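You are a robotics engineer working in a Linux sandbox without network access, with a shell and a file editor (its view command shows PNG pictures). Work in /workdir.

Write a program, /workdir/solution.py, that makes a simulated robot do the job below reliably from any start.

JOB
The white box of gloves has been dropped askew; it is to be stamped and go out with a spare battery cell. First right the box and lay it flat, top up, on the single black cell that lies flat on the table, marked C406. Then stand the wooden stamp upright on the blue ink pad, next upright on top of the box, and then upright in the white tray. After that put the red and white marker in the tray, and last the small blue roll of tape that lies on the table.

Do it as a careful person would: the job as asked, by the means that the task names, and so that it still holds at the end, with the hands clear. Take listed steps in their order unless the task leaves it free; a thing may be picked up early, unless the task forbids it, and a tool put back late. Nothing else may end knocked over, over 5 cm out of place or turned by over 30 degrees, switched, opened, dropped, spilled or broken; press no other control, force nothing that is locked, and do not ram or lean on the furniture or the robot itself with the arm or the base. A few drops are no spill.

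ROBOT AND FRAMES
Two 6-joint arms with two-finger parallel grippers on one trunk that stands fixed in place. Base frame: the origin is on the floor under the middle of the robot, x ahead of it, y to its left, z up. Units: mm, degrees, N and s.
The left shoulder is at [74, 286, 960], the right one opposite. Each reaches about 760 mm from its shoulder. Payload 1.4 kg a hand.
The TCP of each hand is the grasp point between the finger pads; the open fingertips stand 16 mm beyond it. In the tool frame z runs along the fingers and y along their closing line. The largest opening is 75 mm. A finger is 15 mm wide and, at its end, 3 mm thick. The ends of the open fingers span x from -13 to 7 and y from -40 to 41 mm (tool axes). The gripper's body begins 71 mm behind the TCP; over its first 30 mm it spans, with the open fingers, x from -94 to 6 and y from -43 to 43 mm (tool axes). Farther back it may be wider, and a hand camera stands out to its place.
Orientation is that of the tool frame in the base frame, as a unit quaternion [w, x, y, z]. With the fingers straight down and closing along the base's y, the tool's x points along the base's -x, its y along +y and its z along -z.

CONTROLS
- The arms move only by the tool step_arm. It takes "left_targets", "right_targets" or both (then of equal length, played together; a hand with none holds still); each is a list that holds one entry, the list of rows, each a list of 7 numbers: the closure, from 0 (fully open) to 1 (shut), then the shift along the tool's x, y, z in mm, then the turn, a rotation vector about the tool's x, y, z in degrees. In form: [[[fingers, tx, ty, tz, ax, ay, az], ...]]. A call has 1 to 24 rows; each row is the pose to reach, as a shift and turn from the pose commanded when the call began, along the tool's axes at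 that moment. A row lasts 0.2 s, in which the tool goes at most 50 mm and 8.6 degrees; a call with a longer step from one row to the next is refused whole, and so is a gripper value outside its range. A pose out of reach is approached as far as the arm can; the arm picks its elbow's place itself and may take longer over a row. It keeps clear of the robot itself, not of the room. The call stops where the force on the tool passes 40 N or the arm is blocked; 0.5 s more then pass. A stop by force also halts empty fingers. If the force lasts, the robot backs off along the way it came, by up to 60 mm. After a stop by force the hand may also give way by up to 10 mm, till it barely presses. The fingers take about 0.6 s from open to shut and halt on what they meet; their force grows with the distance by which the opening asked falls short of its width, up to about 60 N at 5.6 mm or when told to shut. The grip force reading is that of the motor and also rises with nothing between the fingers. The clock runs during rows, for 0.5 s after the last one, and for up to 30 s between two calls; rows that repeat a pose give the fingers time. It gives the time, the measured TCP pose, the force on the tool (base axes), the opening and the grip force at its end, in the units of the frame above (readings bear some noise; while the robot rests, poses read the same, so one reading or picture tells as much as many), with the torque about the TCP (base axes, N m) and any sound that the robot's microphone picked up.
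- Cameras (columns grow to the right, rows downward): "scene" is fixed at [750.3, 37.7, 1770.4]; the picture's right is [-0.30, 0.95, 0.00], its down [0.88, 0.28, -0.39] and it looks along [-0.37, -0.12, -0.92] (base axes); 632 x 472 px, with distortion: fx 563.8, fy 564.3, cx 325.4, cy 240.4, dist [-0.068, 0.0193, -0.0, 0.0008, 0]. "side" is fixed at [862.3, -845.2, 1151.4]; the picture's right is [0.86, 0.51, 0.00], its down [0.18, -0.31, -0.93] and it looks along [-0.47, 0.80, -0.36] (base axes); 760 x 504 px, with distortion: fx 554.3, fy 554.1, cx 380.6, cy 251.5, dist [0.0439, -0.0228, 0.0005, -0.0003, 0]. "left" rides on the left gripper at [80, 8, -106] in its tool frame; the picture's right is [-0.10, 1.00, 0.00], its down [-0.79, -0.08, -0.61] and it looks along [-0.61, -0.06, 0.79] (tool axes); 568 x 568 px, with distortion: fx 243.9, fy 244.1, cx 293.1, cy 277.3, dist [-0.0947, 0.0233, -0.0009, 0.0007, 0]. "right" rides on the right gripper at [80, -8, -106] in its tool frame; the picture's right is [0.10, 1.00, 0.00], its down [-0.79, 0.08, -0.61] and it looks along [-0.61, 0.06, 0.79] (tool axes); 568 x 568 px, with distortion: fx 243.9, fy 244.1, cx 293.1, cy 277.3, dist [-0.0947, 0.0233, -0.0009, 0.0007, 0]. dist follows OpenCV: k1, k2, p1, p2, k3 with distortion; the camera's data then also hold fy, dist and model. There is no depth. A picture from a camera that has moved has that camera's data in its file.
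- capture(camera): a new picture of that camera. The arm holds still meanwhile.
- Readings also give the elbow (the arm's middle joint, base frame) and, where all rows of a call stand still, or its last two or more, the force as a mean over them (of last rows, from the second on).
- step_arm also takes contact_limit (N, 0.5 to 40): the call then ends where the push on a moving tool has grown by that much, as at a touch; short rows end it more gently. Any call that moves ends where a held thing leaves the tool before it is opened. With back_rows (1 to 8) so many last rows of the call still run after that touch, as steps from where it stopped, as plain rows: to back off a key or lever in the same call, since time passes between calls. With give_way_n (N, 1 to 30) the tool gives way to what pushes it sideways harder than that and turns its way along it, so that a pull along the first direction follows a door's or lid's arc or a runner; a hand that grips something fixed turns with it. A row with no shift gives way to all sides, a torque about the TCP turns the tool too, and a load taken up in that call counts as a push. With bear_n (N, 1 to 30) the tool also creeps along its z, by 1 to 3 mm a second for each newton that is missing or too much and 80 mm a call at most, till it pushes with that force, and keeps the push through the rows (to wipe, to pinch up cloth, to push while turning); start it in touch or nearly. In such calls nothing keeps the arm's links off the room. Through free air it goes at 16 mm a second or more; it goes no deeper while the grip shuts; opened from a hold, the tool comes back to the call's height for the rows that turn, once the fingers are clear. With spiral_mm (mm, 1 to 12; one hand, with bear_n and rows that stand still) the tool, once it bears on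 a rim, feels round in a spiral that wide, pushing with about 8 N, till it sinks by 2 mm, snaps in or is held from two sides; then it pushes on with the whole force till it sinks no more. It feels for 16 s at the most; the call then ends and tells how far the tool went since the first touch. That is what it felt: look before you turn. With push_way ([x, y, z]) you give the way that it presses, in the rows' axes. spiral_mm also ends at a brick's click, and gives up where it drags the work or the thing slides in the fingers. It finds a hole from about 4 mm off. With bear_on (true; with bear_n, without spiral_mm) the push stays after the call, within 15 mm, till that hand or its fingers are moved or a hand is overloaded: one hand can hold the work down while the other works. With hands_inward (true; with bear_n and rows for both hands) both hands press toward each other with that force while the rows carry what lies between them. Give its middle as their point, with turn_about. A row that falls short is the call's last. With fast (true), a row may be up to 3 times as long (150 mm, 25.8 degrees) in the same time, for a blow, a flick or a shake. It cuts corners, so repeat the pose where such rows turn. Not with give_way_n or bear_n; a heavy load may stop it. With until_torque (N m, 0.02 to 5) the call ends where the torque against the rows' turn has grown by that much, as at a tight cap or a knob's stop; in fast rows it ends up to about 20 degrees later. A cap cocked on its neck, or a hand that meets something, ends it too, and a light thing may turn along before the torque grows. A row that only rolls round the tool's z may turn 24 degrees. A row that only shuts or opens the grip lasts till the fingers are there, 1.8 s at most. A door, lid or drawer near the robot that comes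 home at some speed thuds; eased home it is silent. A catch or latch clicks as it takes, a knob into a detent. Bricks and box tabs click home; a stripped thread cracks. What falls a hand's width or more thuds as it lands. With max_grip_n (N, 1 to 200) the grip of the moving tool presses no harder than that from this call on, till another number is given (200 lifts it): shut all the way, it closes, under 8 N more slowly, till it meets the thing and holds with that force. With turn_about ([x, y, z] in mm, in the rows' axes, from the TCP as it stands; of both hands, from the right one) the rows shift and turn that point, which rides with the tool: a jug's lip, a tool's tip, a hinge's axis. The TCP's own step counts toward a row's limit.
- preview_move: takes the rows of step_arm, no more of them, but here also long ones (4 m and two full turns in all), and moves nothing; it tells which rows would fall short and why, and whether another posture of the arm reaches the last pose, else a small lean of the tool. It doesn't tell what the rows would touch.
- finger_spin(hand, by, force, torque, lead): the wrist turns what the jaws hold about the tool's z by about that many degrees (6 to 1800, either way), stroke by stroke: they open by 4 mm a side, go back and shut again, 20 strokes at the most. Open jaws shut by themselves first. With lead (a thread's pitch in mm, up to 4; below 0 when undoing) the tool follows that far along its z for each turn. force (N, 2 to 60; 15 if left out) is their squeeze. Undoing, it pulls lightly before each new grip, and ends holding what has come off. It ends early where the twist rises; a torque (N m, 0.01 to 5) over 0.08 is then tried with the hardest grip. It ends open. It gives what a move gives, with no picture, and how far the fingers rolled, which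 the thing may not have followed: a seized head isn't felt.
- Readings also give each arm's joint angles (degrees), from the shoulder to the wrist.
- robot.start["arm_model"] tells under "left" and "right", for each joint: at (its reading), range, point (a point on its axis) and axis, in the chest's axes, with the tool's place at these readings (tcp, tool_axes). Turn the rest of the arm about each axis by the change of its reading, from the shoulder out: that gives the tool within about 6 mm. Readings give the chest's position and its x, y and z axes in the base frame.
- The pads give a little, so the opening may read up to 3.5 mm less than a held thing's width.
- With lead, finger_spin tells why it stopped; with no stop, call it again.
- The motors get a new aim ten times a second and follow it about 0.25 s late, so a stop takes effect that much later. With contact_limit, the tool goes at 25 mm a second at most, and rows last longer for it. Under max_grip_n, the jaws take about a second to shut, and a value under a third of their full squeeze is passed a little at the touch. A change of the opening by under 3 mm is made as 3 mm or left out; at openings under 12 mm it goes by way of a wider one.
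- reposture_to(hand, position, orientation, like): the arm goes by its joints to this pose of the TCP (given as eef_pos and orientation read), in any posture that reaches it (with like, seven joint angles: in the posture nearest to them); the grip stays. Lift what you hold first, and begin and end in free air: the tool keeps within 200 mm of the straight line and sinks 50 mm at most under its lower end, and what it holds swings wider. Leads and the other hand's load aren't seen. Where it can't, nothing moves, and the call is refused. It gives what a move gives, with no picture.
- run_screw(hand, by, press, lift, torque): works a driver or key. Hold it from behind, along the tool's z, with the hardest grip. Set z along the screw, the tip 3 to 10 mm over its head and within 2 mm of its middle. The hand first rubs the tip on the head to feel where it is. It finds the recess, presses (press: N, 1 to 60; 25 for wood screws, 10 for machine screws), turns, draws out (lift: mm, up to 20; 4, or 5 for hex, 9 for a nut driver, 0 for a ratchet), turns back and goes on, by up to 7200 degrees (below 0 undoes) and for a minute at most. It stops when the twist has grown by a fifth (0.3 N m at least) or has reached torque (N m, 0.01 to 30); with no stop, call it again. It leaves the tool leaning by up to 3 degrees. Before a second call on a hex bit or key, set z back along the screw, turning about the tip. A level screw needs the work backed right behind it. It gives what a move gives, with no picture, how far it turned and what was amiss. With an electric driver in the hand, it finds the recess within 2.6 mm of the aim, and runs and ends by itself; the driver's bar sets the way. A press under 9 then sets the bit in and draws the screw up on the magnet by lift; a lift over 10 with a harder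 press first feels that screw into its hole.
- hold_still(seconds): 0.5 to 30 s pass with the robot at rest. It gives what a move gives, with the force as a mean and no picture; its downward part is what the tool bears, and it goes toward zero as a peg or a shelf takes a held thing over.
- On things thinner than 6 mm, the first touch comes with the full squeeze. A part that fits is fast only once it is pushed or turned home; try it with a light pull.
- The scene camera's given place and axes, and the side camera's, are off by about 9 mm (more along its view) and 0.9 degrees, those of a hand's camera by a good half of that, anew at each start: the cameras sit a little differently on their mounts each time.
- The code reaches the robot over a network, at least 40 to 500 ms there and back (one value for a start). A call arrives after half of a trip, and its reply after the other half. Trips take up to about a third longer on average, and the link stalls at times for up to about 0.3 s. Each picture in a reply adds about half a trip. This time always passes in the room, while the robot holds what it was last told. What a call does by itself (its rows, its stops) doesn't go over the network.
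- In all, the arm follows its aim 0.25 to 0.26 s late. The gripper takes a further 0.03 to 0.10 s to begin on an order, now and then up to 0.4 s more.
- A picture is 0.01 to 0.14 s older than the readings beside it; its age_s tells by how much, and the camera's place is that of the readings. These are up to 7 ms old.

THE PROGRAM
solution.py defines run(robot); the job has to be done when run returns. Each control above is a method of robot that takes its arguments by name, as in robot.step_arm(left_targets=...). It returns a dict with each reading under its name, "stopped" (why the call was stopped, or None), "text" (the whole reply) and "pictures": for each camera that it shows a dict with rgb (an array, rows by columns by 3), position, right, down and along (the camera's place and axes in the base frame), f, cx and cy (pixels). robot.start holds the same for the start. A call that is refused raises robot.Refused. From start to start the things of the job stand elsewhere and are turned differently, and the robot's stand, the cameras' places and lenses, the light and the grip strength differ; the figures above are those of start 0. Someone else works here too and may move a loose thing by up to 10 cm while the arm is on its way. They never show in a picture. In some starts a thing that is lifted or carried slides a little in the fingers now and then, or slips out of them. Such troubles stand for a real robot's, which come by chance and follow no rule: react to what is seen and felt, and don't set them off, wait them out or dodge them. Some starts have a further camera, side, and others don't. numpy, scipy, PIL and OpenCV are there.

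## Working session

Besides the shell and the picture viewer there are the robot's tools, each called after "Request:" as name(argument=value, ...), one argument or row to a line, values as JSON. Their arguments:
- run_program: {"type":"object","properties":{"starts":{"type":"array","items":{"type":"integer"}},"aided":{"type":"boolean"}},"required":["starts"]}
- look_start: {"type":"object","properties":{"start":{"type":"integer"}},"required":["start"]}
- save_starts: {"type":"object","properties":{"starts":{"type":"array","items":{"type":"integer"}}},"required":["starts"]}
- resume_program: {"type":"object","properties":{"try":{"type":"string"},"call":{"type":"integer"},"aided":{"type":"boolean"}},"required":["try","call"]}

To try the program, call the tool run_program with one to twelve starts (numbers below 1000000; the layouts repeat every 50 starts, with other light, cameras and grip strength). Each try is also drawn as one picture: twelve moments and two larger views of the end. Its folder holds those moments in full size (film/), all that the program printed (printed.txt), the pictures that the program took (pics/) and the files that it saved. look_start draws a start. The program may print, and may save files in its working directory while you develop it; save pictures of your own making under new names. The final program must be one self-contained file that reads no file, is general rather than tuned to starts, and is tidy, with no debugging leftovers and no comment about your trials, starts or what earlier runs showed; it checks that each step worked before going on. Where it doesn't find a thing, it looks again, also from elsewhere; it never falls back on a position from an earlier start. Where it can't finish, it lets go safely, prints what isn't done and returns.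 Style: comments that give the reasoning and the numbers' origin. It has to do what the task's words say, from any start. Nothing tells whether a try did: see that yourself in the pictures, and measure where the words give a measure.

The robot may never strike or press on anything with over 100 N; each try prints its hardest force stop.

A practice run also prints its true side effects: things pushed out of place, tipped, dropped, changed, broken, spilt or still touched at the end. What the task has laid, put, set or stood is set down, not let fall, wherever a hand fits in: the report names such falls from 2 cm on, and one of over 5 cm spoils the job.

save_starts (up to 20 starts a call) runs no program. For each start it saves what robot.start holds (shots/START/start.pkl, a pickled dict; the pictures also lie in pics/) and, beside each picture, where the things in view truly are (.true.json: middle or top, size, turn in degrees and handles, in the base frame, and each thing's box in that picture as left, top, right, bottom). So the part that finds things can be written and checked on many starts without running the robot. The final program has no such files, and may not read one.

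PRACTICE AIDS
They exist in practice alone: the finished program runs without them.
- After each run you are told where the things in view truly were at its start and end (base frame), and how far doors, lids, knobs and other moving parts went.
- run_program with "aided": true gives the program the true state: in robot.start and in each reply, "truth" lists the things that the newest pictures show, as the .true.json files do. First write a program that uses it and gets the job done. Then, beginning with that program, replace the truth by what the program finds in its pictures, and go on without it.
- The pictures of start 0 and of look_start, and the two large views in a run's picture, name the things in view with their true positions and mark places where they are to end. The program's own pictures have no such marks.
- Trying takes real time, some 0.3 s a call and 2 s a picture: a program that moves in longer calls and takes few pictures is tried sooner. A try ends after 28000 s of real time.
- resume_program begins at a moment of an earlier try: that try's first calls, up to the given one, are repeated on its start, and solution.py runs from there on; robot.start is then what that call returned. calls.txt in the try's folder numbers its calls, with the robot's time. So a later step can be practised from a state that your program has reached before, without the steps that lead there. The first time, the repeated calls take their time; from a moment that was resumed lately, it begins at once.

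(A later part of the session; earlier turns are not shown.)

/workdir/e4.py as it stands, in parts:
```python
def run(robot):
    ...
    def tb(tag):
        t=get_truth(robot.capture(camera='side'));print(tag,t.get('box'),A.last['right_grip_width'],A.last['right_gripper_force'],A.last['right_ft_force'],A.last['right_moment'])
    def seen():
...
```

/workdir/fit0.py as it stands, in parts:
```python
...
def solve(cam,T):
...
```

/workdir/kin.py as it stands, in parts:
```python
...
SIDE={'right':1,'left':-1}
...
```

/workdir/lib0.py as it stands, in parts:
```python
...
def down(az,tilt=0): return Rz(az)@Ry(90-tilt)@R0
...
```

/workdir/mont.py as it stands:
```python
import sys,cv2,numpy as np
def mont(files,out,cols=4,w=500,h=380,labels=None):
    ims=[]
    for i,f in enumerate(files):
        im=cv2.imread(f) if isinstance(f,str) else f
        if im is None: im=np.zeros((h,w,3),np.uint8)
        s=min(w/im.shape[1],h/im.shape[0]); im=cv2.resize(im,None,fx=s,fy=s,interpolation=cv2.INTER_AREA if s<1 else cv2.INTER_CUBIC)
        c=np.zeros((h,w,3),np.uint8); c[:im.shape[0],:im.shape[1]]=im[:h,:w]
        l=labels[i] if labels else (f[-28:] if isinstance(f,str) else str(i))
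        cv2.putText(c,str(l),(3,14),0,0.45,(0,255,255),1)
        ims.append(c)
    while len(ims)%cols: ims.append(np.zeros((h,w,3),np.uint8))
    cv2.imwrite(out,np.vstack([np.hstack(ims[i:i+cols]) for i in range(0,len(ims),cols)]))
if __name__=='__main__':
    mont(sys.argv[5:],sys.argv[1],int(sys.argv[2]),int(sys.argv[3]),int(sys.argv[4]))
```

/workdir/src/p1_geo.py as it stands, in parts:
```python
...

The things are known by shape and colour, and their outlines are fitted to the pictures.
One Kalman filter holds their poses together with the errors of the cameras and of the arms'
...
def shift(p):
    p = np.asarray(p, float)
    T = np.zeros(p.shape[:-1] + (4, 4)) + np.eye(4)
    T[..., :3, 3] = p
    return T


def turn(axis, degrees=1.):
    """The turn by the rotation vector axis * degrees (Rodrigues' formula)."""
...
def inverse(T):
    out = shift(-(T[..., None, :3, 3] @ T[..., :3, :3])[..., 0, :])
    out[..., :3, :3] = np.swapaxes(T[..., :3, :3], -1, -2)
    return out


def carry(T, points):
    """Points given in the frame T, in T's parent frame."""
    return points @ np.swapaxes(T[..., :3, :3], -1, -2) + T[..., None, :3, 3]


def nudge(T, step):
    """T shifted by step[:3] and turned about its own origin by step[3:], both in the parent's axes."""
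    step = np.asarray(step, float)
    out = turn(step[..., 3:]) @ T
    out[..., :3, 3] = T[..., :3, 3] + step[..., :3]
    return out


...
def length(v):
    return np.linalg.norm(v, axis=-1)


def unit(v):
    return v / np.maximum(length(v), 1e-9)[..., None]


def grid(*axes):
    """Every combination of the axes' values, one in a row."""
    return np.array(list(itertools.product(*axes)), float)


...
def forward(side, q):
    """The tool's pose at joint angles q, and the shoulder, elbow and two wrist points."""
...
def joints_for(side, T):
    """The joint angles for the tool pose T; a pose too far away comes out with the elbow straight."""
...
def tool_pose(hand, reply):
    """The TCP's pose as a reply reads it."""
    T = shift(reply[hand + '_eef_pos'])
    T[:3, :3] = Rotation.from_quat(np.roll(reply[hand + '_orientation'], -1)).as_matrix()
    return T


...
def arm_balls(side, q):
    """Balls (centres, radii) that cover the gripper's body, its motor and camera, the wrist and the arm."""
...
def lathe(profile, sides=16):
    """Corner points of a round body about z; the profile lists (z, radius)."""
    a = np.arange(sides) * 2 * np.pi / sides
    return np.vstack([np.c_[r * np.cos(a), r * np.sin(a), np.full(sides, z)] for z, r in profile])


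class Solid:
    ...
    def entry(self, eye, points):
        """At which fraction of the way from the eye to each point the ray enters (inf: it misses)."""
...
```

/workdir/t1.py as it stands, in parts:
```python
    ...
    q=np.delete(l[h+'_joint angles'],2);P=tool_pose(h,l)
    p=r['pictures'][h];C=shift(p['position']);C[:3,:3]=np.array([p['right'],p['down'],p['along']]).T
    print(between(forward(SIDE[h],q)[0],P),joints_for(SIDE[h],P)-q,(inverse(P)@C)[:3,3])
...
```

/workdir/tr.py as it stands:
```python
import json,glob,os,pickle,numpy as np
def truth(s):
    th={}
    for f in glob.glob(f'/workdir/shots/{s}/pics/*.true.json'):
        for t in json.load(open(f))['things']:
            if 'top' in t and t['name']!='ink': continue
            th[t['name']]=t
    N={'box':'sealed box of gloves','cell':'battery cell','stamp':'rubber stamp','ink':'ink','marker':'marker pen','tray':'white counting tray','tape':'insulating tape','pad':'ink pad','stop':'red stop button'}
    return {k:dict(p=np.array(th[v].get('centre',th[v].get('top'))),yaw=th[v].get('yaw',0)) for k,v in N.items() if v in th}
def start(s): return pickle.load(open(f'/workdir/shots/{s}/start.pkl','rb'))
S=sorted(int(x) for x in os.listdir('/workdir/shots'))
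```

```bash
cd /workdir/src; cat > p2_see.py <<'E'


# ---------------------------------------------------------------- pictures

def camera_pose(picture):
    T = shift(picture['position'])
    u, _, v = np.linalg.svd(np.array([picture['right'], picture['down'], picture['along']], float).T)
    T[:3, :3] = u @ v
    return T


class Picture:
    """A camera's picture as maps of how wooden, red, blue, light and dark each spot is."""

    def __init__(self, camera, data):
        self.camera = camera
        self.given = camera_pose(data)
        self.focal = np.array([data['f'], data.get('fy', data['f'])])
        self.centre = np.array([data['cx'], data['cy']])
        self.lens = np.asarray(data.get('dist', np.zeros(5)), float)
        self.size = np.array(data['rgb'].shape[1::-1])
        # Logarithms turn light and colour cast into offsets.  Most of any view is grey, so the
        # median colour is the cast.  The 10 added keeps the grain of dark spots down.
        r, g, b = np.moveaxis(np.log(cv2.GaussianBlur(data['rgb'].astype('f4'), (0, 0), .7) + 10), 2, 0)
        warm, cold, light = r - g - np.median(r - g), b - g - np.median(b - g), (r + g + b) / 3
        colours = [np.minimum(-cold, 3 * warm + .2), warm + cold - .1, np.minimum(cold - warm, 4 * cold + .1)]
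        maps = [np.maximum(c, 0) for c in colours] + [light, -light]
        self.maps = {0: np.stack(maps + [light])}

    def project(self, points):
        """Pixels of points given in the camera's frame."""
        xy = points[..., :2] / np.maximum(points[..., 2:], 1)
        rr = np.minimum((xy ** 2).sum(-1, keepdims=True), 6)
        k1, k2, p1, p2, k3 = self.lens
        xy = xy * (1 + rr * (k1 + rr * (k2 + rr * k3)) + 2 * (xy @ [p2, p1])[..., None]) + rr * [p2, p1]
        return xy * self.focal + self.centre

    def shows(self, pixels, border=4):
        return ((pixels > border) & (pixels < self.size - 1 - border)).all(-1)

    def contrast(self, pixels, normals, tone, reach):
        """0 to 1: how clearly the tone is stronger at `reach` pixels inside an outline than outside."""
        blur = int(reach / 2)
        if blur not in self.maps:
            self.maps[blur] = np.stack([cv2.GaussianBlur(m, (0, 0), blur) for m in self.maps[0]])
        inside, outside = (np.clip(pixels + s * reach * normals + .5, 0, self.size - 1).astype(int) for s in (-1, 1))
        maps = self.maps[blur]
        step = maps[tone, inside[..., 1], inside[..., 0]] - maps[tone, outside[..., 1], outside[..., 0]]
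        return np.tanh(np.where(tone == ANY, abs(step) / 2, np.maximum(step, 0)) / .35)

    def nearest_edges(self, pixels, normals, tone, reach):
        """For each outline sample, the pixels along its normal to the best edge within reach (nan: none)."""
        along = np.arange(-reach - 1.5, reach + 1.6, .5)
        u, v = np.moveaxis(pixels[:, None] + along[:, None] * normals[:, None], 2, 0).astype('f4')
        profile = np.zeros(u.shape)
        for t in np.unique(tone):
            profile[tone == t] = cv2.remap(self.maps[0][t], u[tone == t], v[tone == t], cv2.INTER_CUBIC,
                                           borderMode=cv2.BORDER_REPLICATE)
        drop = profile[:, :-4] - profile[:, 4:]
        drop = np.where((tone == ANY)[:, None], abs(drop), drop)
        before, here, after, along = drop[:, :-2], drop[:, 1:-1], drop[:, 2:], along[3:-3]
        # 0.06 is about three times the grain of the noisiest camera.
        merit = np.where((here > .06) & (here >= before) & (here >= after),
                         np.minimum(here, .4) * np.exp(-.5 * (along / reach) ** 2), 0)
        best = np.arange(len(merit)), merit.argmax(1)
        fine = (before - after)[best] / np.minimum((before + after - 2 * here)[best], -1e-6) / 4
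        return np.where(merit[best] > 0, along[best[1]] + fine, np.nan)


class Outline:
    """Outline samples of a shape as a camera would see them, for one pose or many (in the camera's frame)."""

    def __init__(self, picture, edges, T):
        eye = inverse(T)[..., :, 3]
        self.points, direction, inside = edges[:, 0:3], edges[:, 3:6], edges[:, 6:9]
        self.tone = edges[:, 18].astype(int)
        seen = carry(T, self.points)
        self.pixels = picture.project(seen)
        tangent = picture.project(carry(T, self.points + direction)) - self.pixels
        self.normals = unit(tangent[..., ::-1] * [1, -1])
        # Outward is away from the body's inside, across both the edge and the line of sight.
        self.across = unit(np.cross(self.points - eye[..., None, :3], direction))
        outward = np.sign((self.across * (self.points - inside)).sum(-1))[..., None]
        self.normals *= -outward
        self.across *= outward * seen[..., 2:] / picture.focal[0]       # one pixel outward, in mm
        on_silhouette = (eye @ edges[:, 9:13].T > 0) != (eye @ edges[:, 13:17].T > 0)
        self.span = on_silhouette * edges[:, 17] * length(tangent)      # pixels of edge that a sample stands for
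        self.framed = picture.shows(self.pixels) & (seen[..., 2] > 40)


# ---------------------------------------------------------------- what is where

# Standard deviations, as steps for nudge() where they have six entries.
FIXED_CAMERA_ERROR = [7, 7, 14, .7, .7, .7]       # the brief: 9 mm, more along the view, and 0.9 degrees
MOUNT_ERROR = [4, 4, 8, .4, .4, .4]               # a good half of that for the hands' cameras
JOINT_ERROR = [.7, .7, .7, 3, 3, 3]               # the wrist's joints make most of the hand's 2 to 6 degrees
BASE_ERROR = [5, 5, 5]
POSTURE_ERROR = np.array([2.5, 2.5, 2.5, .6, .6, .6])   # what these leave over; it is new after 30 degrees of travel
LYING = [12, 12, .5, .3, .3, 8]                   # a thing that rests on something level
LOOSE = [12, 12, 10, 6, 6, 8]                     # a thing that may lean
GRIPPED = [6, 2, 6, 3, 8, 3]                      # in the tool's frame: it can slide and pivot between the pads


class World:
    """A Kalman filter over the things' poses and the errors of cameras and arms.

    self.x holds all corrections and self.P their covariance.  Methods that take x accept a stack
    of them, which gives the derivatives in one call.
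    """

    def __init__(self, start):
        errors = {name: LYING for name in THINGS}
        errors.update(scene=FIXED_CAMERA_ERROR, side=FIXED_CAMERA_ERROR)
        for hand in SIDE:
            errors.update({(hand, 'mount'): MOUNT_ERROR, (hand, 'joints'): JOINT_ERROR,
                           (hand, 'base'): BASE_ERROR, (hand, 'posture'): POSTURE_ERROR})
        ends = np.cumsum([len(e) for e in errors.values()])
        self.slot = {key: slice(end - len(errors[key]), end) for key, end in zip(errors, ends)}
        self.P = np.diag(np.concatenate(list(errors.values())) ** 2.)
        self.x = np.zeros(len(self.P))
        self.anchor = {}    # thing -> the pose that its correction applies to; in the tool's frame while it is held
        self.holder = {}    # thing -> hand
        self.mount = {hand: inverse(tool_pose(hand, start)) @ camera_pose(start['pictures'][hand]) for hand in SIDE}
        self.q = {hand: joints_for(SIDE[hand], tool_pose(hand, start)) for hand in SIDE}
        self.opening = {hand: start[hand + '_grip_width'] for hand in SIDE}
        self.random = np.random.default_rng(0)

    # -- the state

    def read(self, reply):
        for hand in SIDE:
            self.arm_at(hand, tool_pose(hand, reply))
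            self.opening[hand] = reply[hand + '_grip_width']

    def arm_at(self, hand, T):
        q = joints_for(SIDE[hand], T)
        self.fade((hand, 'posture'), POSTURE_ERROR, np.exp(-length(q - self.q[hand]) / 30))
        self.q[hand] = q

    def fade(self, key, error, keep=0.):
        """Forgets a correction, all but the share `keep`."""
        s = self.slot[key]
        self.x[s] *= keep
        self.P[s] *= keep
        self.P[:, s] *= keep
        self.P[s, s] += np.diag(np.square(error) * (1 - keep ** 2))

    def put(self, name, T, error, holder=None):
        """Takes the thing to be at T, give or take the error, and to be in that hand or in none."""
        self.holder[name] = holder
        self.anchor[name] = inverse(self.tool(holder)) @ T if holder else T
        self.fade(name, error)

    def part(self, key, x):
        return (self.x if x is None else x)[..., self.slot[key]]

    def tool(self, hand, x=None):
        """Where the tool truly is."""
        T = forward(SIDE[hand], self.q[hand] + self.part((hand, 'joints'), x))[0]
        return nudge(shift(self.part((hand, 'base'), x)) @ T, self.part((hand, 'posture'), x))

    def reading_for(self, hand, T, here=False):
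        """The joint readings that bring the tool truly to T; `here` if T is close to where it is now."""
        if here:
            T = nudge(T, -self.part((hand, 'posture'), None))
        return joints_for(SIDE[hand], shift(-self.part((hand, 'base'), None)) @ T) - self.part((hand, 'joints'), None)

    def pose(self, name, x=None):
        if name not in THINGS:
            hand, sign = name
            return self.tool(hand, x) @ shift(sign * self.opening[hand] / 2 * Y)
        T = nudge(self.anchor[name], self.part(name, x))
        return self.tool(self.holder[name], x) @ T if self.holder[name] else T

    def camera(self, picture, x=None):
        hand = picture.camera
        if hand in SIDE:
            return self.tool(hand, x) @ self.mount[hand] @ nudge(np.eye(4), self.part((hand, 'mount'), x))
        return picture.given @ nudge(np.eye(4), self.part(picture.camera, x))

    def lying(self):
        return [name for name in self.anchor if not self.holder[name]]

    def balls(self, hand):
        centres, radii = arm_balls(SIDE[hand], self.q[hand] + self.part((hand, 'joints'), None))
        return centres + self.part((hand, 'base'), None), radii

    # -- fitting outlines

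    def unhidden(self, name, eye, points, behind_too=False):
        """Which of the points of a thing the eye sees past the robot and all the things."""
        free = np.ones(len(points), bool)
        for other in list(self.anchor) + [key for key in SHAPES if key not in THINGS]:
            local = carry(inverse(self.pose(other)), np.vstack([eye, points]))
            for solid in SHAPES[other].solids:
                free &= solid.entry(local[0], local[1:]) > (9 if behind_too and other == name else .98)
        rays = unit(points - eye)
        for hand in SIDE:
            centres, radii = self.balls(hand)
            depth = rays @ (centres - eye).T
            miss = length(centres - eye) ** 2 - depth ** 2
            free &= ~((miss < radii ** 2) & (depth > 2 * radii) & (depth < length(points - eye)[:, None])).any(1)
        return free

    def visible_edges(self, picture, name):
        camera, T, shape = self.camera(picture), self.pose(name), SHAPES[name]
        view = Outline(picture, shape.edges, inverse(camera) @ T)
        keep = np.flatnonzero((view.span > 0) & view.framed)
        points, across, eye = view.points[keep], view.across[keep], camera[:3, 3]
        free = self.unhidden(name, eye, carry(T, points)) & self.unhidden(name, eye, carry(T, points + 2 * across),
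                                                                          shape.plain)
        return shape.edges[keep[free]]

    def linearise(self, picture, edges):
        """Pixels, normals, tones and spans of the samples, and their pixels' derivatives by the state."""
        trials = self.x + np.vstack([0 * self.x, .01 * np.eye(len(self.x))])
        into_camera = inverse(self.camera(picture, trials))
        columns = []
        for name, rows in edges.items():
            T = into_camera @ self.pose(name, trials)
            view = Outline(picture, rows, T[0])
            pixels = picture.project(carry(T, view.points))
            columns.append((view.pixels, view.normals, view.tone, view.span,
                            np.moveaxis(pixels[1:] - pixels[0], 0, 2) / .01))
        return [np.concatenate(c) for c in zip(*columns)]

    def coarse_fit(self, picture, edges):
        """Brings the outlines within a few pixels of their edges: a cross-entropy search over the
        eight directions in which the state's uncertainty moves them most."""
        pixels, normals, tone, span, J = self.linearise(picture, edges)
        some = self.random.choice(len(span), 250, p=np.sqrt(span) / np.sqrt(span).sum())
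        pixels, normals, tone, J = pixels[some], normals[some], tone[some], J[some]
        root = np.linalg.cholesky(self.P)
        ways = root @ np.linalg.svd((J @ root).reshape(-1, len(root)), full_matrices=False)[2][:8].T
        mean, spread = np.zeros(8), 1.4 ** 2 * np.eye(8)
        for _ in range(12):
            trials = self.random.multivariate_normal(mean, spread, 700)
            moved = np.moveaxis(J @ ways @ trials.T, 2, 0)
            scatter = np.median(length(moved - moved.mean(0)))
            if scatter < 1.2:
                break
            score = picture.contrast(pixels + moved, normals, tone, np.clip(scatter / 2, 2, 8)).mean(1)
            best = trials[np.argsort(.002 * (trials ** 2).sum(1) - score)[:30]]
            mean, spread = best.mean(0), .8 * np.cov(best.T) + .15 * spread
        self.x = self.x + ways @ mean

    def fit(self, picture, names):
        """Updates the state from the outlines of these things.  Gives, for those of which enough is in
        view, the share of the outline that lies on an edge of the right colour."""
        prior, information = self.x, 0 * self.P
        for reach in (None, 5, 3, 2, 2):
            if reach in (None, 5):
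                edges = {name: self.visible_edges(picture, name) for name in names}
                edges = {name: rows for name, rows in edges.items() if len(rows) > 7}
            if not edges:
                self.x = prior
                return {}
            if reach is None:
                self.coarse_fit(picture, edges)
                continue
            pixels, normals, tone, span, J = self.linearise(picture, edges)
            J = np.einsum('nk,nkp->np', normals, J)
            offset = picture.nearest_edges(pixels, normals, tone, reach)
            found, offset, origin = np.isfinite(offset), np.nan_to_num(offset), self.x
            for _ in range(4):
                # Neighbouring samples err alike: 30 pixels of edge count as one measurement, good to 0.7 pixels.
                miss = offset - J @ (self.x - origin)
                weight = found * span / 30 / .7 ** 2 / (1 + (miss / (reach / 3)) ** 2)
                information = J.T @ (weight[:, None] * J)
                pull = J.T @ (weight * (offset + J @ (origin - prior)))
                self.x = prior + np.linalg.solve(np.eye(len(prior)) + self.P @ information, self.P @ pull)
        P = np.linalg.solve(np.eye(len(prior)) + self.P @ information, self.P)
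        self.P = (P + P.T) / 2
        owner = np.repeat(np.arange(len(edges)), [len(rows) for rows in edges.values()])
        hit = found & (abs(miss) < 1.5)
        return {name: (span * hit)[owner == k].sum() / span[owner == k].sum()
                for k, name in enumerate(edges) if span[owner == k].sum() > 40}

    # -- searching

    def floor_under(self, name, places):
        """The height on which a thing would rest at these places (x, y)."""
        z = np.full(len(places), TABLE_Z)
        tops = {'cell': (91, 61, 45), 'pad': (55, 36, 14), 'tray': (100, 75, 40 if name == 'box' else 3),
                'box': (107, 61, 66)}
        for other in set(self.lying()) & set(tops) - {name} if name in ('box', 'stamp', 'marker', 'tape') else ():
            T = self.pose(other)
            inside = (abs((places - T[:2, 3]) @ T[:2, :2]) < tops[other][:2]).all(1)
            z = np.where(inside, np.maximum(z, T[2, 3] + tops[other][2]), z)
        return z

    def likeness(self, picture, name, poses, reach, masked, stride=1):
        """0 to 1 for each pose: how well the thing's outline would fit the picture there."""
        into_camera, scores = inverse(self.camera(picture)), []
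        for batch in np.array_split(poses, len(poses) // 500 + 1):
            view = Outline(picture, SHAPES[name].edges[::stride], into_camera @ batch)
            u, v = np.moveaxis(np.clip(view.pixels, 0, picture.size - 1).astype(int), 2, 0)
            open_span = view.span * view.framed * ~masked[v, u]
            seen = (open_span * picture.contrast(view.pixels, view.normals, view.tone, reach)).sum(1)
            # A part that can't be seen counts a third as much as one that is missing.
            scores.append(seen / ((2 * open_span.sum(1) + view.span.sum(1)) / 3 + 1e-6))
        return np.concatenate(scores)

    def mask_for(self, picture, name, above):
        """The pixels taken up by the robot and by the other things that reach higher than `above`."""
        into_camera = inverse(self.camera(picture))
        bodies = [carry(self.pose(other), solid.corners) for other in SHAPES
                  if other != name and (other in self.anchor or other not in THINGS) for solid in SHAPES[other].solids]
        ball = lathe([(-.9, .5), (0, 1.05), (.9, .5)], 8)
        bodies += [c + r * ball for hand in SIDE for c, r in zip(*self.balls(hand))]
        masked = np.zeros(picture.size[::-1], 'u1')
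        for corners in bodies:
            seen = carry(into_camera, corners)
            if corners[:, 2].max() > above and seen[:, 2].min() > 20:
                cv2.fillConvexPoly(masked, cv2.convexHull(picture.project(seen).round().astype('i4')), 1)
        return cv2.dilate(masked, np.ones((5, 5), 'u1')) > 0

    def search(self, picture, name, places, rests=(np.eye(4),), floor=None):
        """The pose at or near one of the places that fits best, and its likeness.  `rests` are the
        ways in which the thing may lie; it lies on what is there unless a floor height is given."""
        shape, camera = SHAPES[name], self.camera(picture)
        floor = self.floor_under(name, places) if floor is None else np.full(len(places), floor)
        masked = self.mask_for(picture, name, floor.min() + shape.solids[0].corners[:, 2].max() + 8)
        places = np.c_[places, floor]
        # Only places that show the thing's own tone are worth trying.
        middles = carry(inverse(camera), places + [0, 0, shape.edges[0, 8]])
        pixels = picture.project(middles)
        keep = picture.shows(pixels) & (middles[:, 2] > 60)
        if not keep.any():
            return None, 0
        places, (u, v) = places[keep], pixels[keep].astype(int).T
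        scale = picture.focal[0] / np.median(middles[keep, 2])     # pixels for a millimetre
        tone = shape.edges[0, 18].astype(int)
        if tone in (WOOD, RED, BLUE):
            window = np.ones((int((110 if name == 'marker' else 40) * scale) + 1,) * 2, 'u1')
            places = places[cv2.dilate(picture.maps[0][tone], window)[v, u] > .2]
        if not len(places):
            return None, 0
        size = length(shape.edges[:, :2]).max()
        turns = np.concatenate([turn(Z, np.arange(0, shape.period if rest[2, 2] > .9 else 360, 1300 / max(size, 45)))
                                @ rest for rest in rests])
        poses = (shift(places)[:, None] @ turns).reshape(-1, 4, 4)
        wide = np.clip(9 * scale, 2, 9)
        scores = self.likeness(picture, name, poses, wide, masked, len(shape.edges) // 45)
        # The best few are refined by ever smaller random steps.
        poses = poses[np.argsort(-scores)[:20]]
        for step in (6, 4, 3, 2, 1.2):
            spread = [step, step, 0, 0, 0, 57 * step / size * (shape.period > 1)]
            trials = nudge(poses[:, None], self.random.normal(size=(len(poses), 40, 6)) * spread)
            trials[:, 0] = poses
            scores = self.likeness(picture, name, trials.reshape(-1, 4, 4), np.clip(step * scale, 1.5, 9), masked, 3)
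            scores = scores.reshape(len(poses), -1)
            poses, scores = trials[np.arange(len(poses)), scores.argmax(1)], scores.max(1)
        return poses[scores.argmax()], scores.max()
E
cd /workdir; cat > dev.py <<'E'
import sys,time,pickle,os
src=''.join(open('/workdir/src/'+f).read() for f in sorted(os.listdir('/workdir/src')) if f.startswith('p') and f.endswith('.py'))
open('/workdir/core.py','w').write(src)
from core import *
import tr
from mont import mont
np.set_printoptions(precision=1,suppress=True,linewidth=200)
def true_poses(T):
    o={}
    for k,z in(('box',33),('cell',22),('stamp',39),('marker',9),('tape',9),('tray',20)):
        if k in T: o[k]=shift(T[k]['p']-[0,0,z])@turn(Z,T[k]['yaw'])
    if 'ink' in T: o['pad']=shift(T['ink']['p']-[0,0,14])@turn(Z,T['ink']['yaw'])
    if 'stop' in T: o['console']=shift(T['stop']['p']-[0,0,71])
    return o
def overlay(W,pic,rgb,S=1):
    im=cv2.resize(rgb[...,::-1],None,fx=S,fy=S,interpolation=cv2.INTER_CUBIC)
    for n in list(W.anchor)+([(pic.camera,-1),(pic.camera,1)] if pic.camera in SIDE else []):
        e=W.visible_edges(pic,n)
        if not len(e): continue
        v=Outline(pic,e,inverse(W.camera(pic))@W.pose(n));o=pic.nearest_edges(v.pixels,v.normals,v.tone,2)
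        for p,d in zip(v.pixels,o): cv2.circle(im,tuple(np.int32(((p+.5)*S-.5)*4)),3,(0,255,0) if abs(d)<1.5 else (255,0,255),-1,cv2.LINE_8,2)
    return im
E
cat > t2.py <<'E'
from dev import *
ims=[];lab=[]
for s in map(int,sys.argv[1:]):
    st=tr.start(s);W=World(st);TT=true_poses(tr.truth(s));pic=Picture('scene',st['pictures']['scene']);t=time.time();o=[]
    for n in ('box','cell','pad','stamp','marker','tape','tray','console'):
        pl=grid(np.arange(240,800,12),np.arange(-520,540,12))
        if n=='tray': pl=pl[length(pl-W.pose('box')[:2,3])<90]
        T,sc=W.search(pic,n,pl,floor=760 if n=='box' else 720)
        d=length((T-TT[n])[:2,3]) if T is not None and n in TT else -1
        o.append(f'{n[:3]} {sc:.2f} {d:.0f}'+('!' if d>35 else ''))
        if sc>.3: W.put(n,T,LYING)
    sup=W.fit(pic,W.lying())
    print(s,'%.0fs'%(time.time()-t),'|'.join(o),' '.join('%.2f'%v for v in sup.values()),flush=True)
    ims.append(overlay(W,pic,st['pictures']['scene']['rgb'],2));lab.append(s)
mont(ims[:2],'v/a.png',2,900,700,lab)
E
python3 t2.py 0 1 2 3
```

```text
0 5s box 0.71 13|cel 0.75 17|pad 0.84 10|sta 0.52 13|mar 0.91 18|tap 0.67 16|tra 0.59 15|con 0.55 -1 0.94 0.89 0.87 0.91 0.89 0.81 0.97 0.86
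1 5s box 0.74 18|cel 0.76 18|pad 0.80 23|sta 0.45 22|mar 0.92 21|tap 0.65 20|tra 0.59 17|con 0.25 333! 0.97 0.84 0.82 0.85 0.95 0.87 0.96
2 4s box 0.72 18|cel 0.79 21|pad 0.82 19|sta 0.43 21|mar 0.89 19|tap 0.66 15|tra 0.56 15|con 0.61 13 0.94 0.93 0.97 0.75 0.89 0.85 0.95 0.86
3 4s box 0.83 10|cel 0.71 15|pad 0.82 16|sta 0.43 11|mar 0.88 11|tap 0.64 10|tra 0.44 10|con 0.42 -1 1.00 0.93 0.86 0.93 0.96 0.89 0.89 0.83
```

View /workdir/v/a.png

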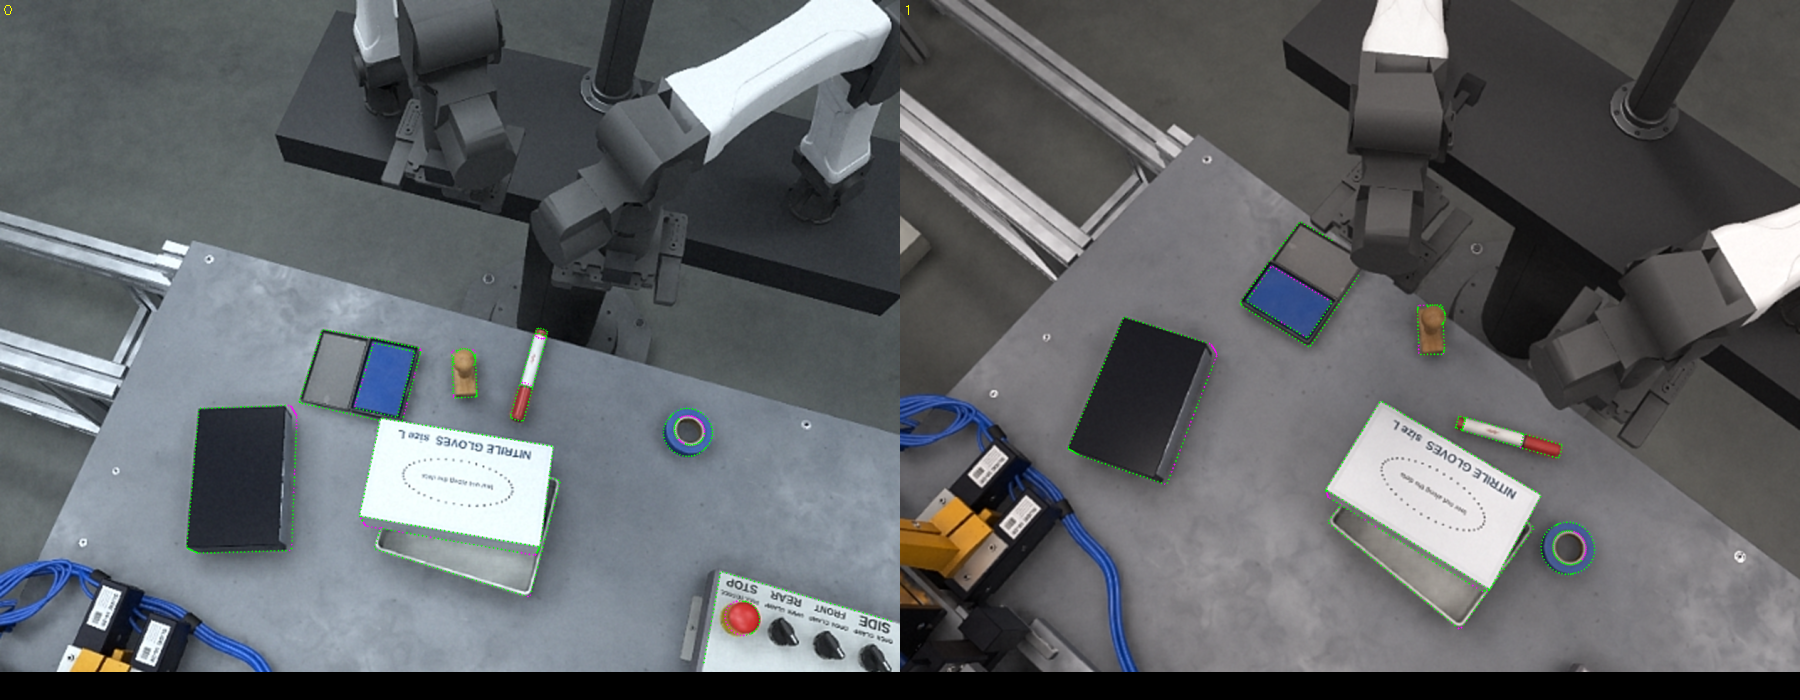

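```bash
cd /workdir; export OMP_NUM_THREADS=1 OPENBLAS_NUM_THREADS=1; (python3 t2.py $(seq 4 21) > o1.txt &  python3 t2.py $(seq 22 39) > o2.txt; wait); cat o1.txt o2.txt | cut -c1-150
```

```text
4 4s box 0.84 24|cel 0.60 34|pad 0.83 30|sta 0.43 29|mar 0.74 23|tap 0.56 20|tra 0.41 54!|con 0.56 19 1.00 0.77 0.87 0.90 0.96 0.76 0.64 0.79
5 4s box 0.81 32|cel 0.65 37!|pad 0.68 35!|sta 0.46 33|mar 0.92 32|tap 0.61 33|tra 0.36 108!|con 0.78 33 1.00 0.77 0.71 0.97 0.97 0.77 0.45 0.80
6 4s box 0.82 16|cel 0.70 16|pad 0.80 14|sta 0.48 12|mar 0.92 13|tap 0.63 16|tra 0.44 18|con 0.67 -1 0.89 0.98 0.82 1.00 0.95 0.78 0.74 0.68
7 4s box 0.68 17|cel 0.63 18|pad 0.84 20|sta 0.52 20|mar 0.79 23|tap 0.60 20|tra 0.52 20|con 0.68 12 1.00 0.89 0.84 0.90 0.94 0.70 0.92 0.72
8 3s box 0.71 10|cel 0.77 9|pad 0.85 11|sta 0.40 11|mar 0.86 10|tap 0.64 16|tra 0.45 29|con 0.27 -1 0.96 0.91 0.80 0.77 0.93 0.89 0.55
9 4s box 0.86 5|cel 0.79 8|pad 0.78 10|sta 0.45 6|mar 0.74 7|tap 0.55 2|tra 0.41 16|con 0.56 3 1.00 0.94 0.95 1.00 0.94 0.78 0.79 0.72
10 4s box 0.92 12|cel 0.71 5|pad 0.83 8|sta 0.44 9|mar 0.91 15|tap 0.64 13|tra 0.42 22|con 0.59 17 1.00 0.83 0.80 0.98 0.91 0.90 0.89 0.79
11 4s box 0.90 29|cel 0.66 34|pad 0.77 33|sta 0.44 31|mar 0.91 33|tap 0.62 31|tra 0.39 23|con 0.25 551! 1.00 0.73 0.75 0.86 0.95 0.77 0.88
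12 5s box 0.89 9|cel 0.70 16|pad 0.82 15|sta 0.46 9|mar 0.90 8|tap 0.58 5|tra 0.39 15|con 0.71 -1 1.00 0.83 0.81 1.00 0.99 0.84 0.82 0.81
13 5s box 0.93 16|cel 0.84 17|pad 0.87 16|sta 0.45 17|mar 0.92 17|tap 0.64 20|tra 0.37 114!|con 0.33 -1 1.00 0.92 0.85 0.96 0.96 0.52 0.40
14 4s box 0.89 27|cel 0.82 34|pad 0.76 36!|sta 0.47 34|mar 0.92 31|tap 0.61 28|tra 0.47 27|con 0.23 554! 1.00 0.79 0.94 0.79 0.95 0.90 0.83
15 4s box 0.89 1|cel 0.70 8|pad 0.85 4|sta 0.38 2|mar 0.91 0|tap 0.61 4|tra 0.39 7|con 0.31 -1 1.00 0.79 0.81 0.72 0.96 0.83 0.84 0.81
16 4s box 0.84 9|cel 0.64 14|pad 0.88 14|sta 0.47 10|mar 0.93 10|tap 0.58 8|tra 0.32 20|con 0.63 -1 1.00 0.85 0.88 1.00 1.00 0.80 0.68 0.86
17 4s box 0.77 9|cel 0.74 11|pad 0.87 8|sta 0.51 9|mar 0.93 8|tap 0.66 10|tra 0.56 11|con 0.56 -1 0.98 0.90 0.82 0.89 0.95 0.84 0.95 0.84
18 4s box 0.71 6|cel 0.80 15|pad 0.88 6|sta 0.41 1|mar 0.93 3|tap 0.66 6|tra 0.59 4|con 0.55 9 0.91 0.88 0.84 0.72 0.95 0.79 0.96 0.86
19 4s box 0.77 15|cel 0.73 18|pad 0.87 18|sta 0.45 18|mar 0.92 16|tap 0.65 19|tra 0.33 27|con 0.54 -1 1.00 0.74 0.89 0.83 0.93 0.93 0.67 0.84
20 4s box 0.89 9|cel 0.82 10|pad 0.83 12|sta 0.41 12|mar 0.87 11|tap 0.60 11|tra 0.49 7|con 0.48 8 1.00 0.72 0.82 0.74 0.95 0.97 0.97 0.80
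21 4s box 0.74 17|cel 0.74 17|pad 0.85 19|sta 0.41 17|mar 0.89 16|tap 0.60 15|tra 0.54 18|con 0.69 12 0.83 0.91 0.90 0.82 0.98 0.83 0.93 0.68
22 4s box 0.89 16|cel 0.80 11|pad 0.52 20|sta 0.48 15|mar 0.91 19|tap 0.60 23|tra 0.38 17|con 0.45 23 1.00 0.86 0.87 0.95 0.95 0.85 0.66 0.69
23 4s box 0.66 23|cel 0.80 20|pad 0.85 23|sta 0.44 22|mar 0.91 25|tap 0.63 31|tra 0.51 26|con 0.60 27 0.86 0.99 0.82 0.93 0.95 0.73 1.00 0.74
24 4s box 0.74 2|cel 0.81 6|pad 0.82 3|sta 0.47 2|mar 0.85 3|tap 0.43 558!|tra 0.46 5|con 0.57 6 0.97 0.77 0.87 0.92 0.99 0.35 0.94 0.86
25 4s box 0.74 10|cel 0.82 11|pad 0.86 11|sta 0.49 8|mar 0.83 12|tap 0.67 15|tra 0.44 117!|con 0.76 19 0.94 0.82 0.87 0.88 0.92 0.72 0.49 0.90
26 4s box 0.93 23|cel 0.72 24|pad 0.77 25|sta 0.42 22|mar 0.76 21|tap 0.66 23|tra 0.34 26|con 0.62 25 1.00 0.86 0.74 0.87 0.86 0.83 0.66 0.87
27 4s box 0.89 10|cel 0.71 20|pad 0.86 15|sta 0.43 10|mar 0.90 9|tap 0.59 7|tra 0.40 11|con 0.65 9 1.00 0.87 0.87 0.85 0.97 0.79 0.80 0.77
28 4s box 0.78 17|cel 0.62 23|pad 0.76 20|sta 0.43 19|mar 0.65 20|tap 0.60 18|tra 0.46 26|con 0.68 20 0.91 0.77 0.84 0.93 1.00 0.84 0.80 0.62
29 4s box 0.76 23|cel 0.77 24|pad 0.84 31|sta 0.50 27|mar 0.92 28|tap 0.66 26|tra 0.59 22|con 0.31 468! 0.97 0.83 0.81 0.86 0.96 0.34
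30 5s box 0.66 19|cel 0.72 326!|pad 0.85 11|sta 0.49 13|mar 0.87 17|tap 0.59 29|tra 0.42 18|con 0.70 26 1.00 0.96 0.96 0.96 0.94 0.65 0.98 0.72
31 5s box 0.91 8|cel 0.72 8|pad 0.81 11|sta 0.43 10|mar 0.90 9|tap 0.64 8|tra 0.36 5|con 0.56 -1 1.00 0.92 0.82 0.89 0.95 0.84 0.90 0.86
32 4s box 0.76 11|cel 0.82 11|pad 0.86 9|sta 0.46 7|mar 0.85 11|tap 0.67 12|tra 0.57 15|con 0.42 -1 0.97 0.82 0.99 0.75 0.88 0.81 0.95 0.79
33 4s box 0.70 26|cel 0.78 33|pad 0.91 34|sta 0.51 30|mar 0.90 27|tap 0.63 26|tra 0.37 78!|con 0.33 332! 0.97 0.90 0.83 0.96 0.53 0.42
34 4s box 0.63 13|cel 0.64 21|pad 0.80 20|sta 0.43 14|mar 0.76 14|tap 0.62 8|tra 0.49 19|con 0.23 660! 0.99 0.72 0.87 0.82 0.92 0.88 0.89
35 5s box 0.69 6|cel 0.88 8|pad 0.88 7|sta 0.45 8|mar 0.88 9|tap 0.62 2|tra 0.51 13|con 0.49 4 0.99 0.92 0.82 0.73 0.95 0.98 0.82 0.72
36 4s box 0.85 4|cel 0.87 7|pad 0.79 7|sta 0.47 8|mar 0.88 9|tap 0.63 8|tra 0.50 12|con 0.49 8 1.00 0.96 0.96 0.93 0.95 0.98 0.83 0.80
37 4s box 0.85 16|cel 0.79 17|pad 0.89 17|sta 0.44 16|mar 0.91 17|tap 0.63 18|tra 0.45 24|con 0.59 19 1.00 0.84 0.82 0.84 0.95 0.87 0.65 0.76
38 3s box 0.72 17|cel 0.68 22|pad 0.85 20|sta 0.40 20|mar 0.90 18|tap 0.62 16|tra 0.53 16|con 0.35 -1 1.00 0.90 0.73 0.79 0.93 1.00 0.88 0.46
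39 4s box 0.92 15|cel 0.74 11|pad 0.85 12|sta 0.45 16|mar 0.92 15|tap 0.62 23|tra 0.46 13|con 0.63 21 0.99 0.82 0.87 0.91 0.98 0.89 0.96 0.65
```

```bash
cd /workdir; export OMP_NUM_THREADS=1 OPENBLAS_NUM_THREADS=1; sed -i 's/mont(ims\[:2\],.v\/a.png.,2,900,700,lab)/mont(ims[:6],"v\/a.png",3,640,480,lab)/' t2.py; python3 t2.py 30 24 15 22 33 13 >/dev/null
```

```text
(no output)
```

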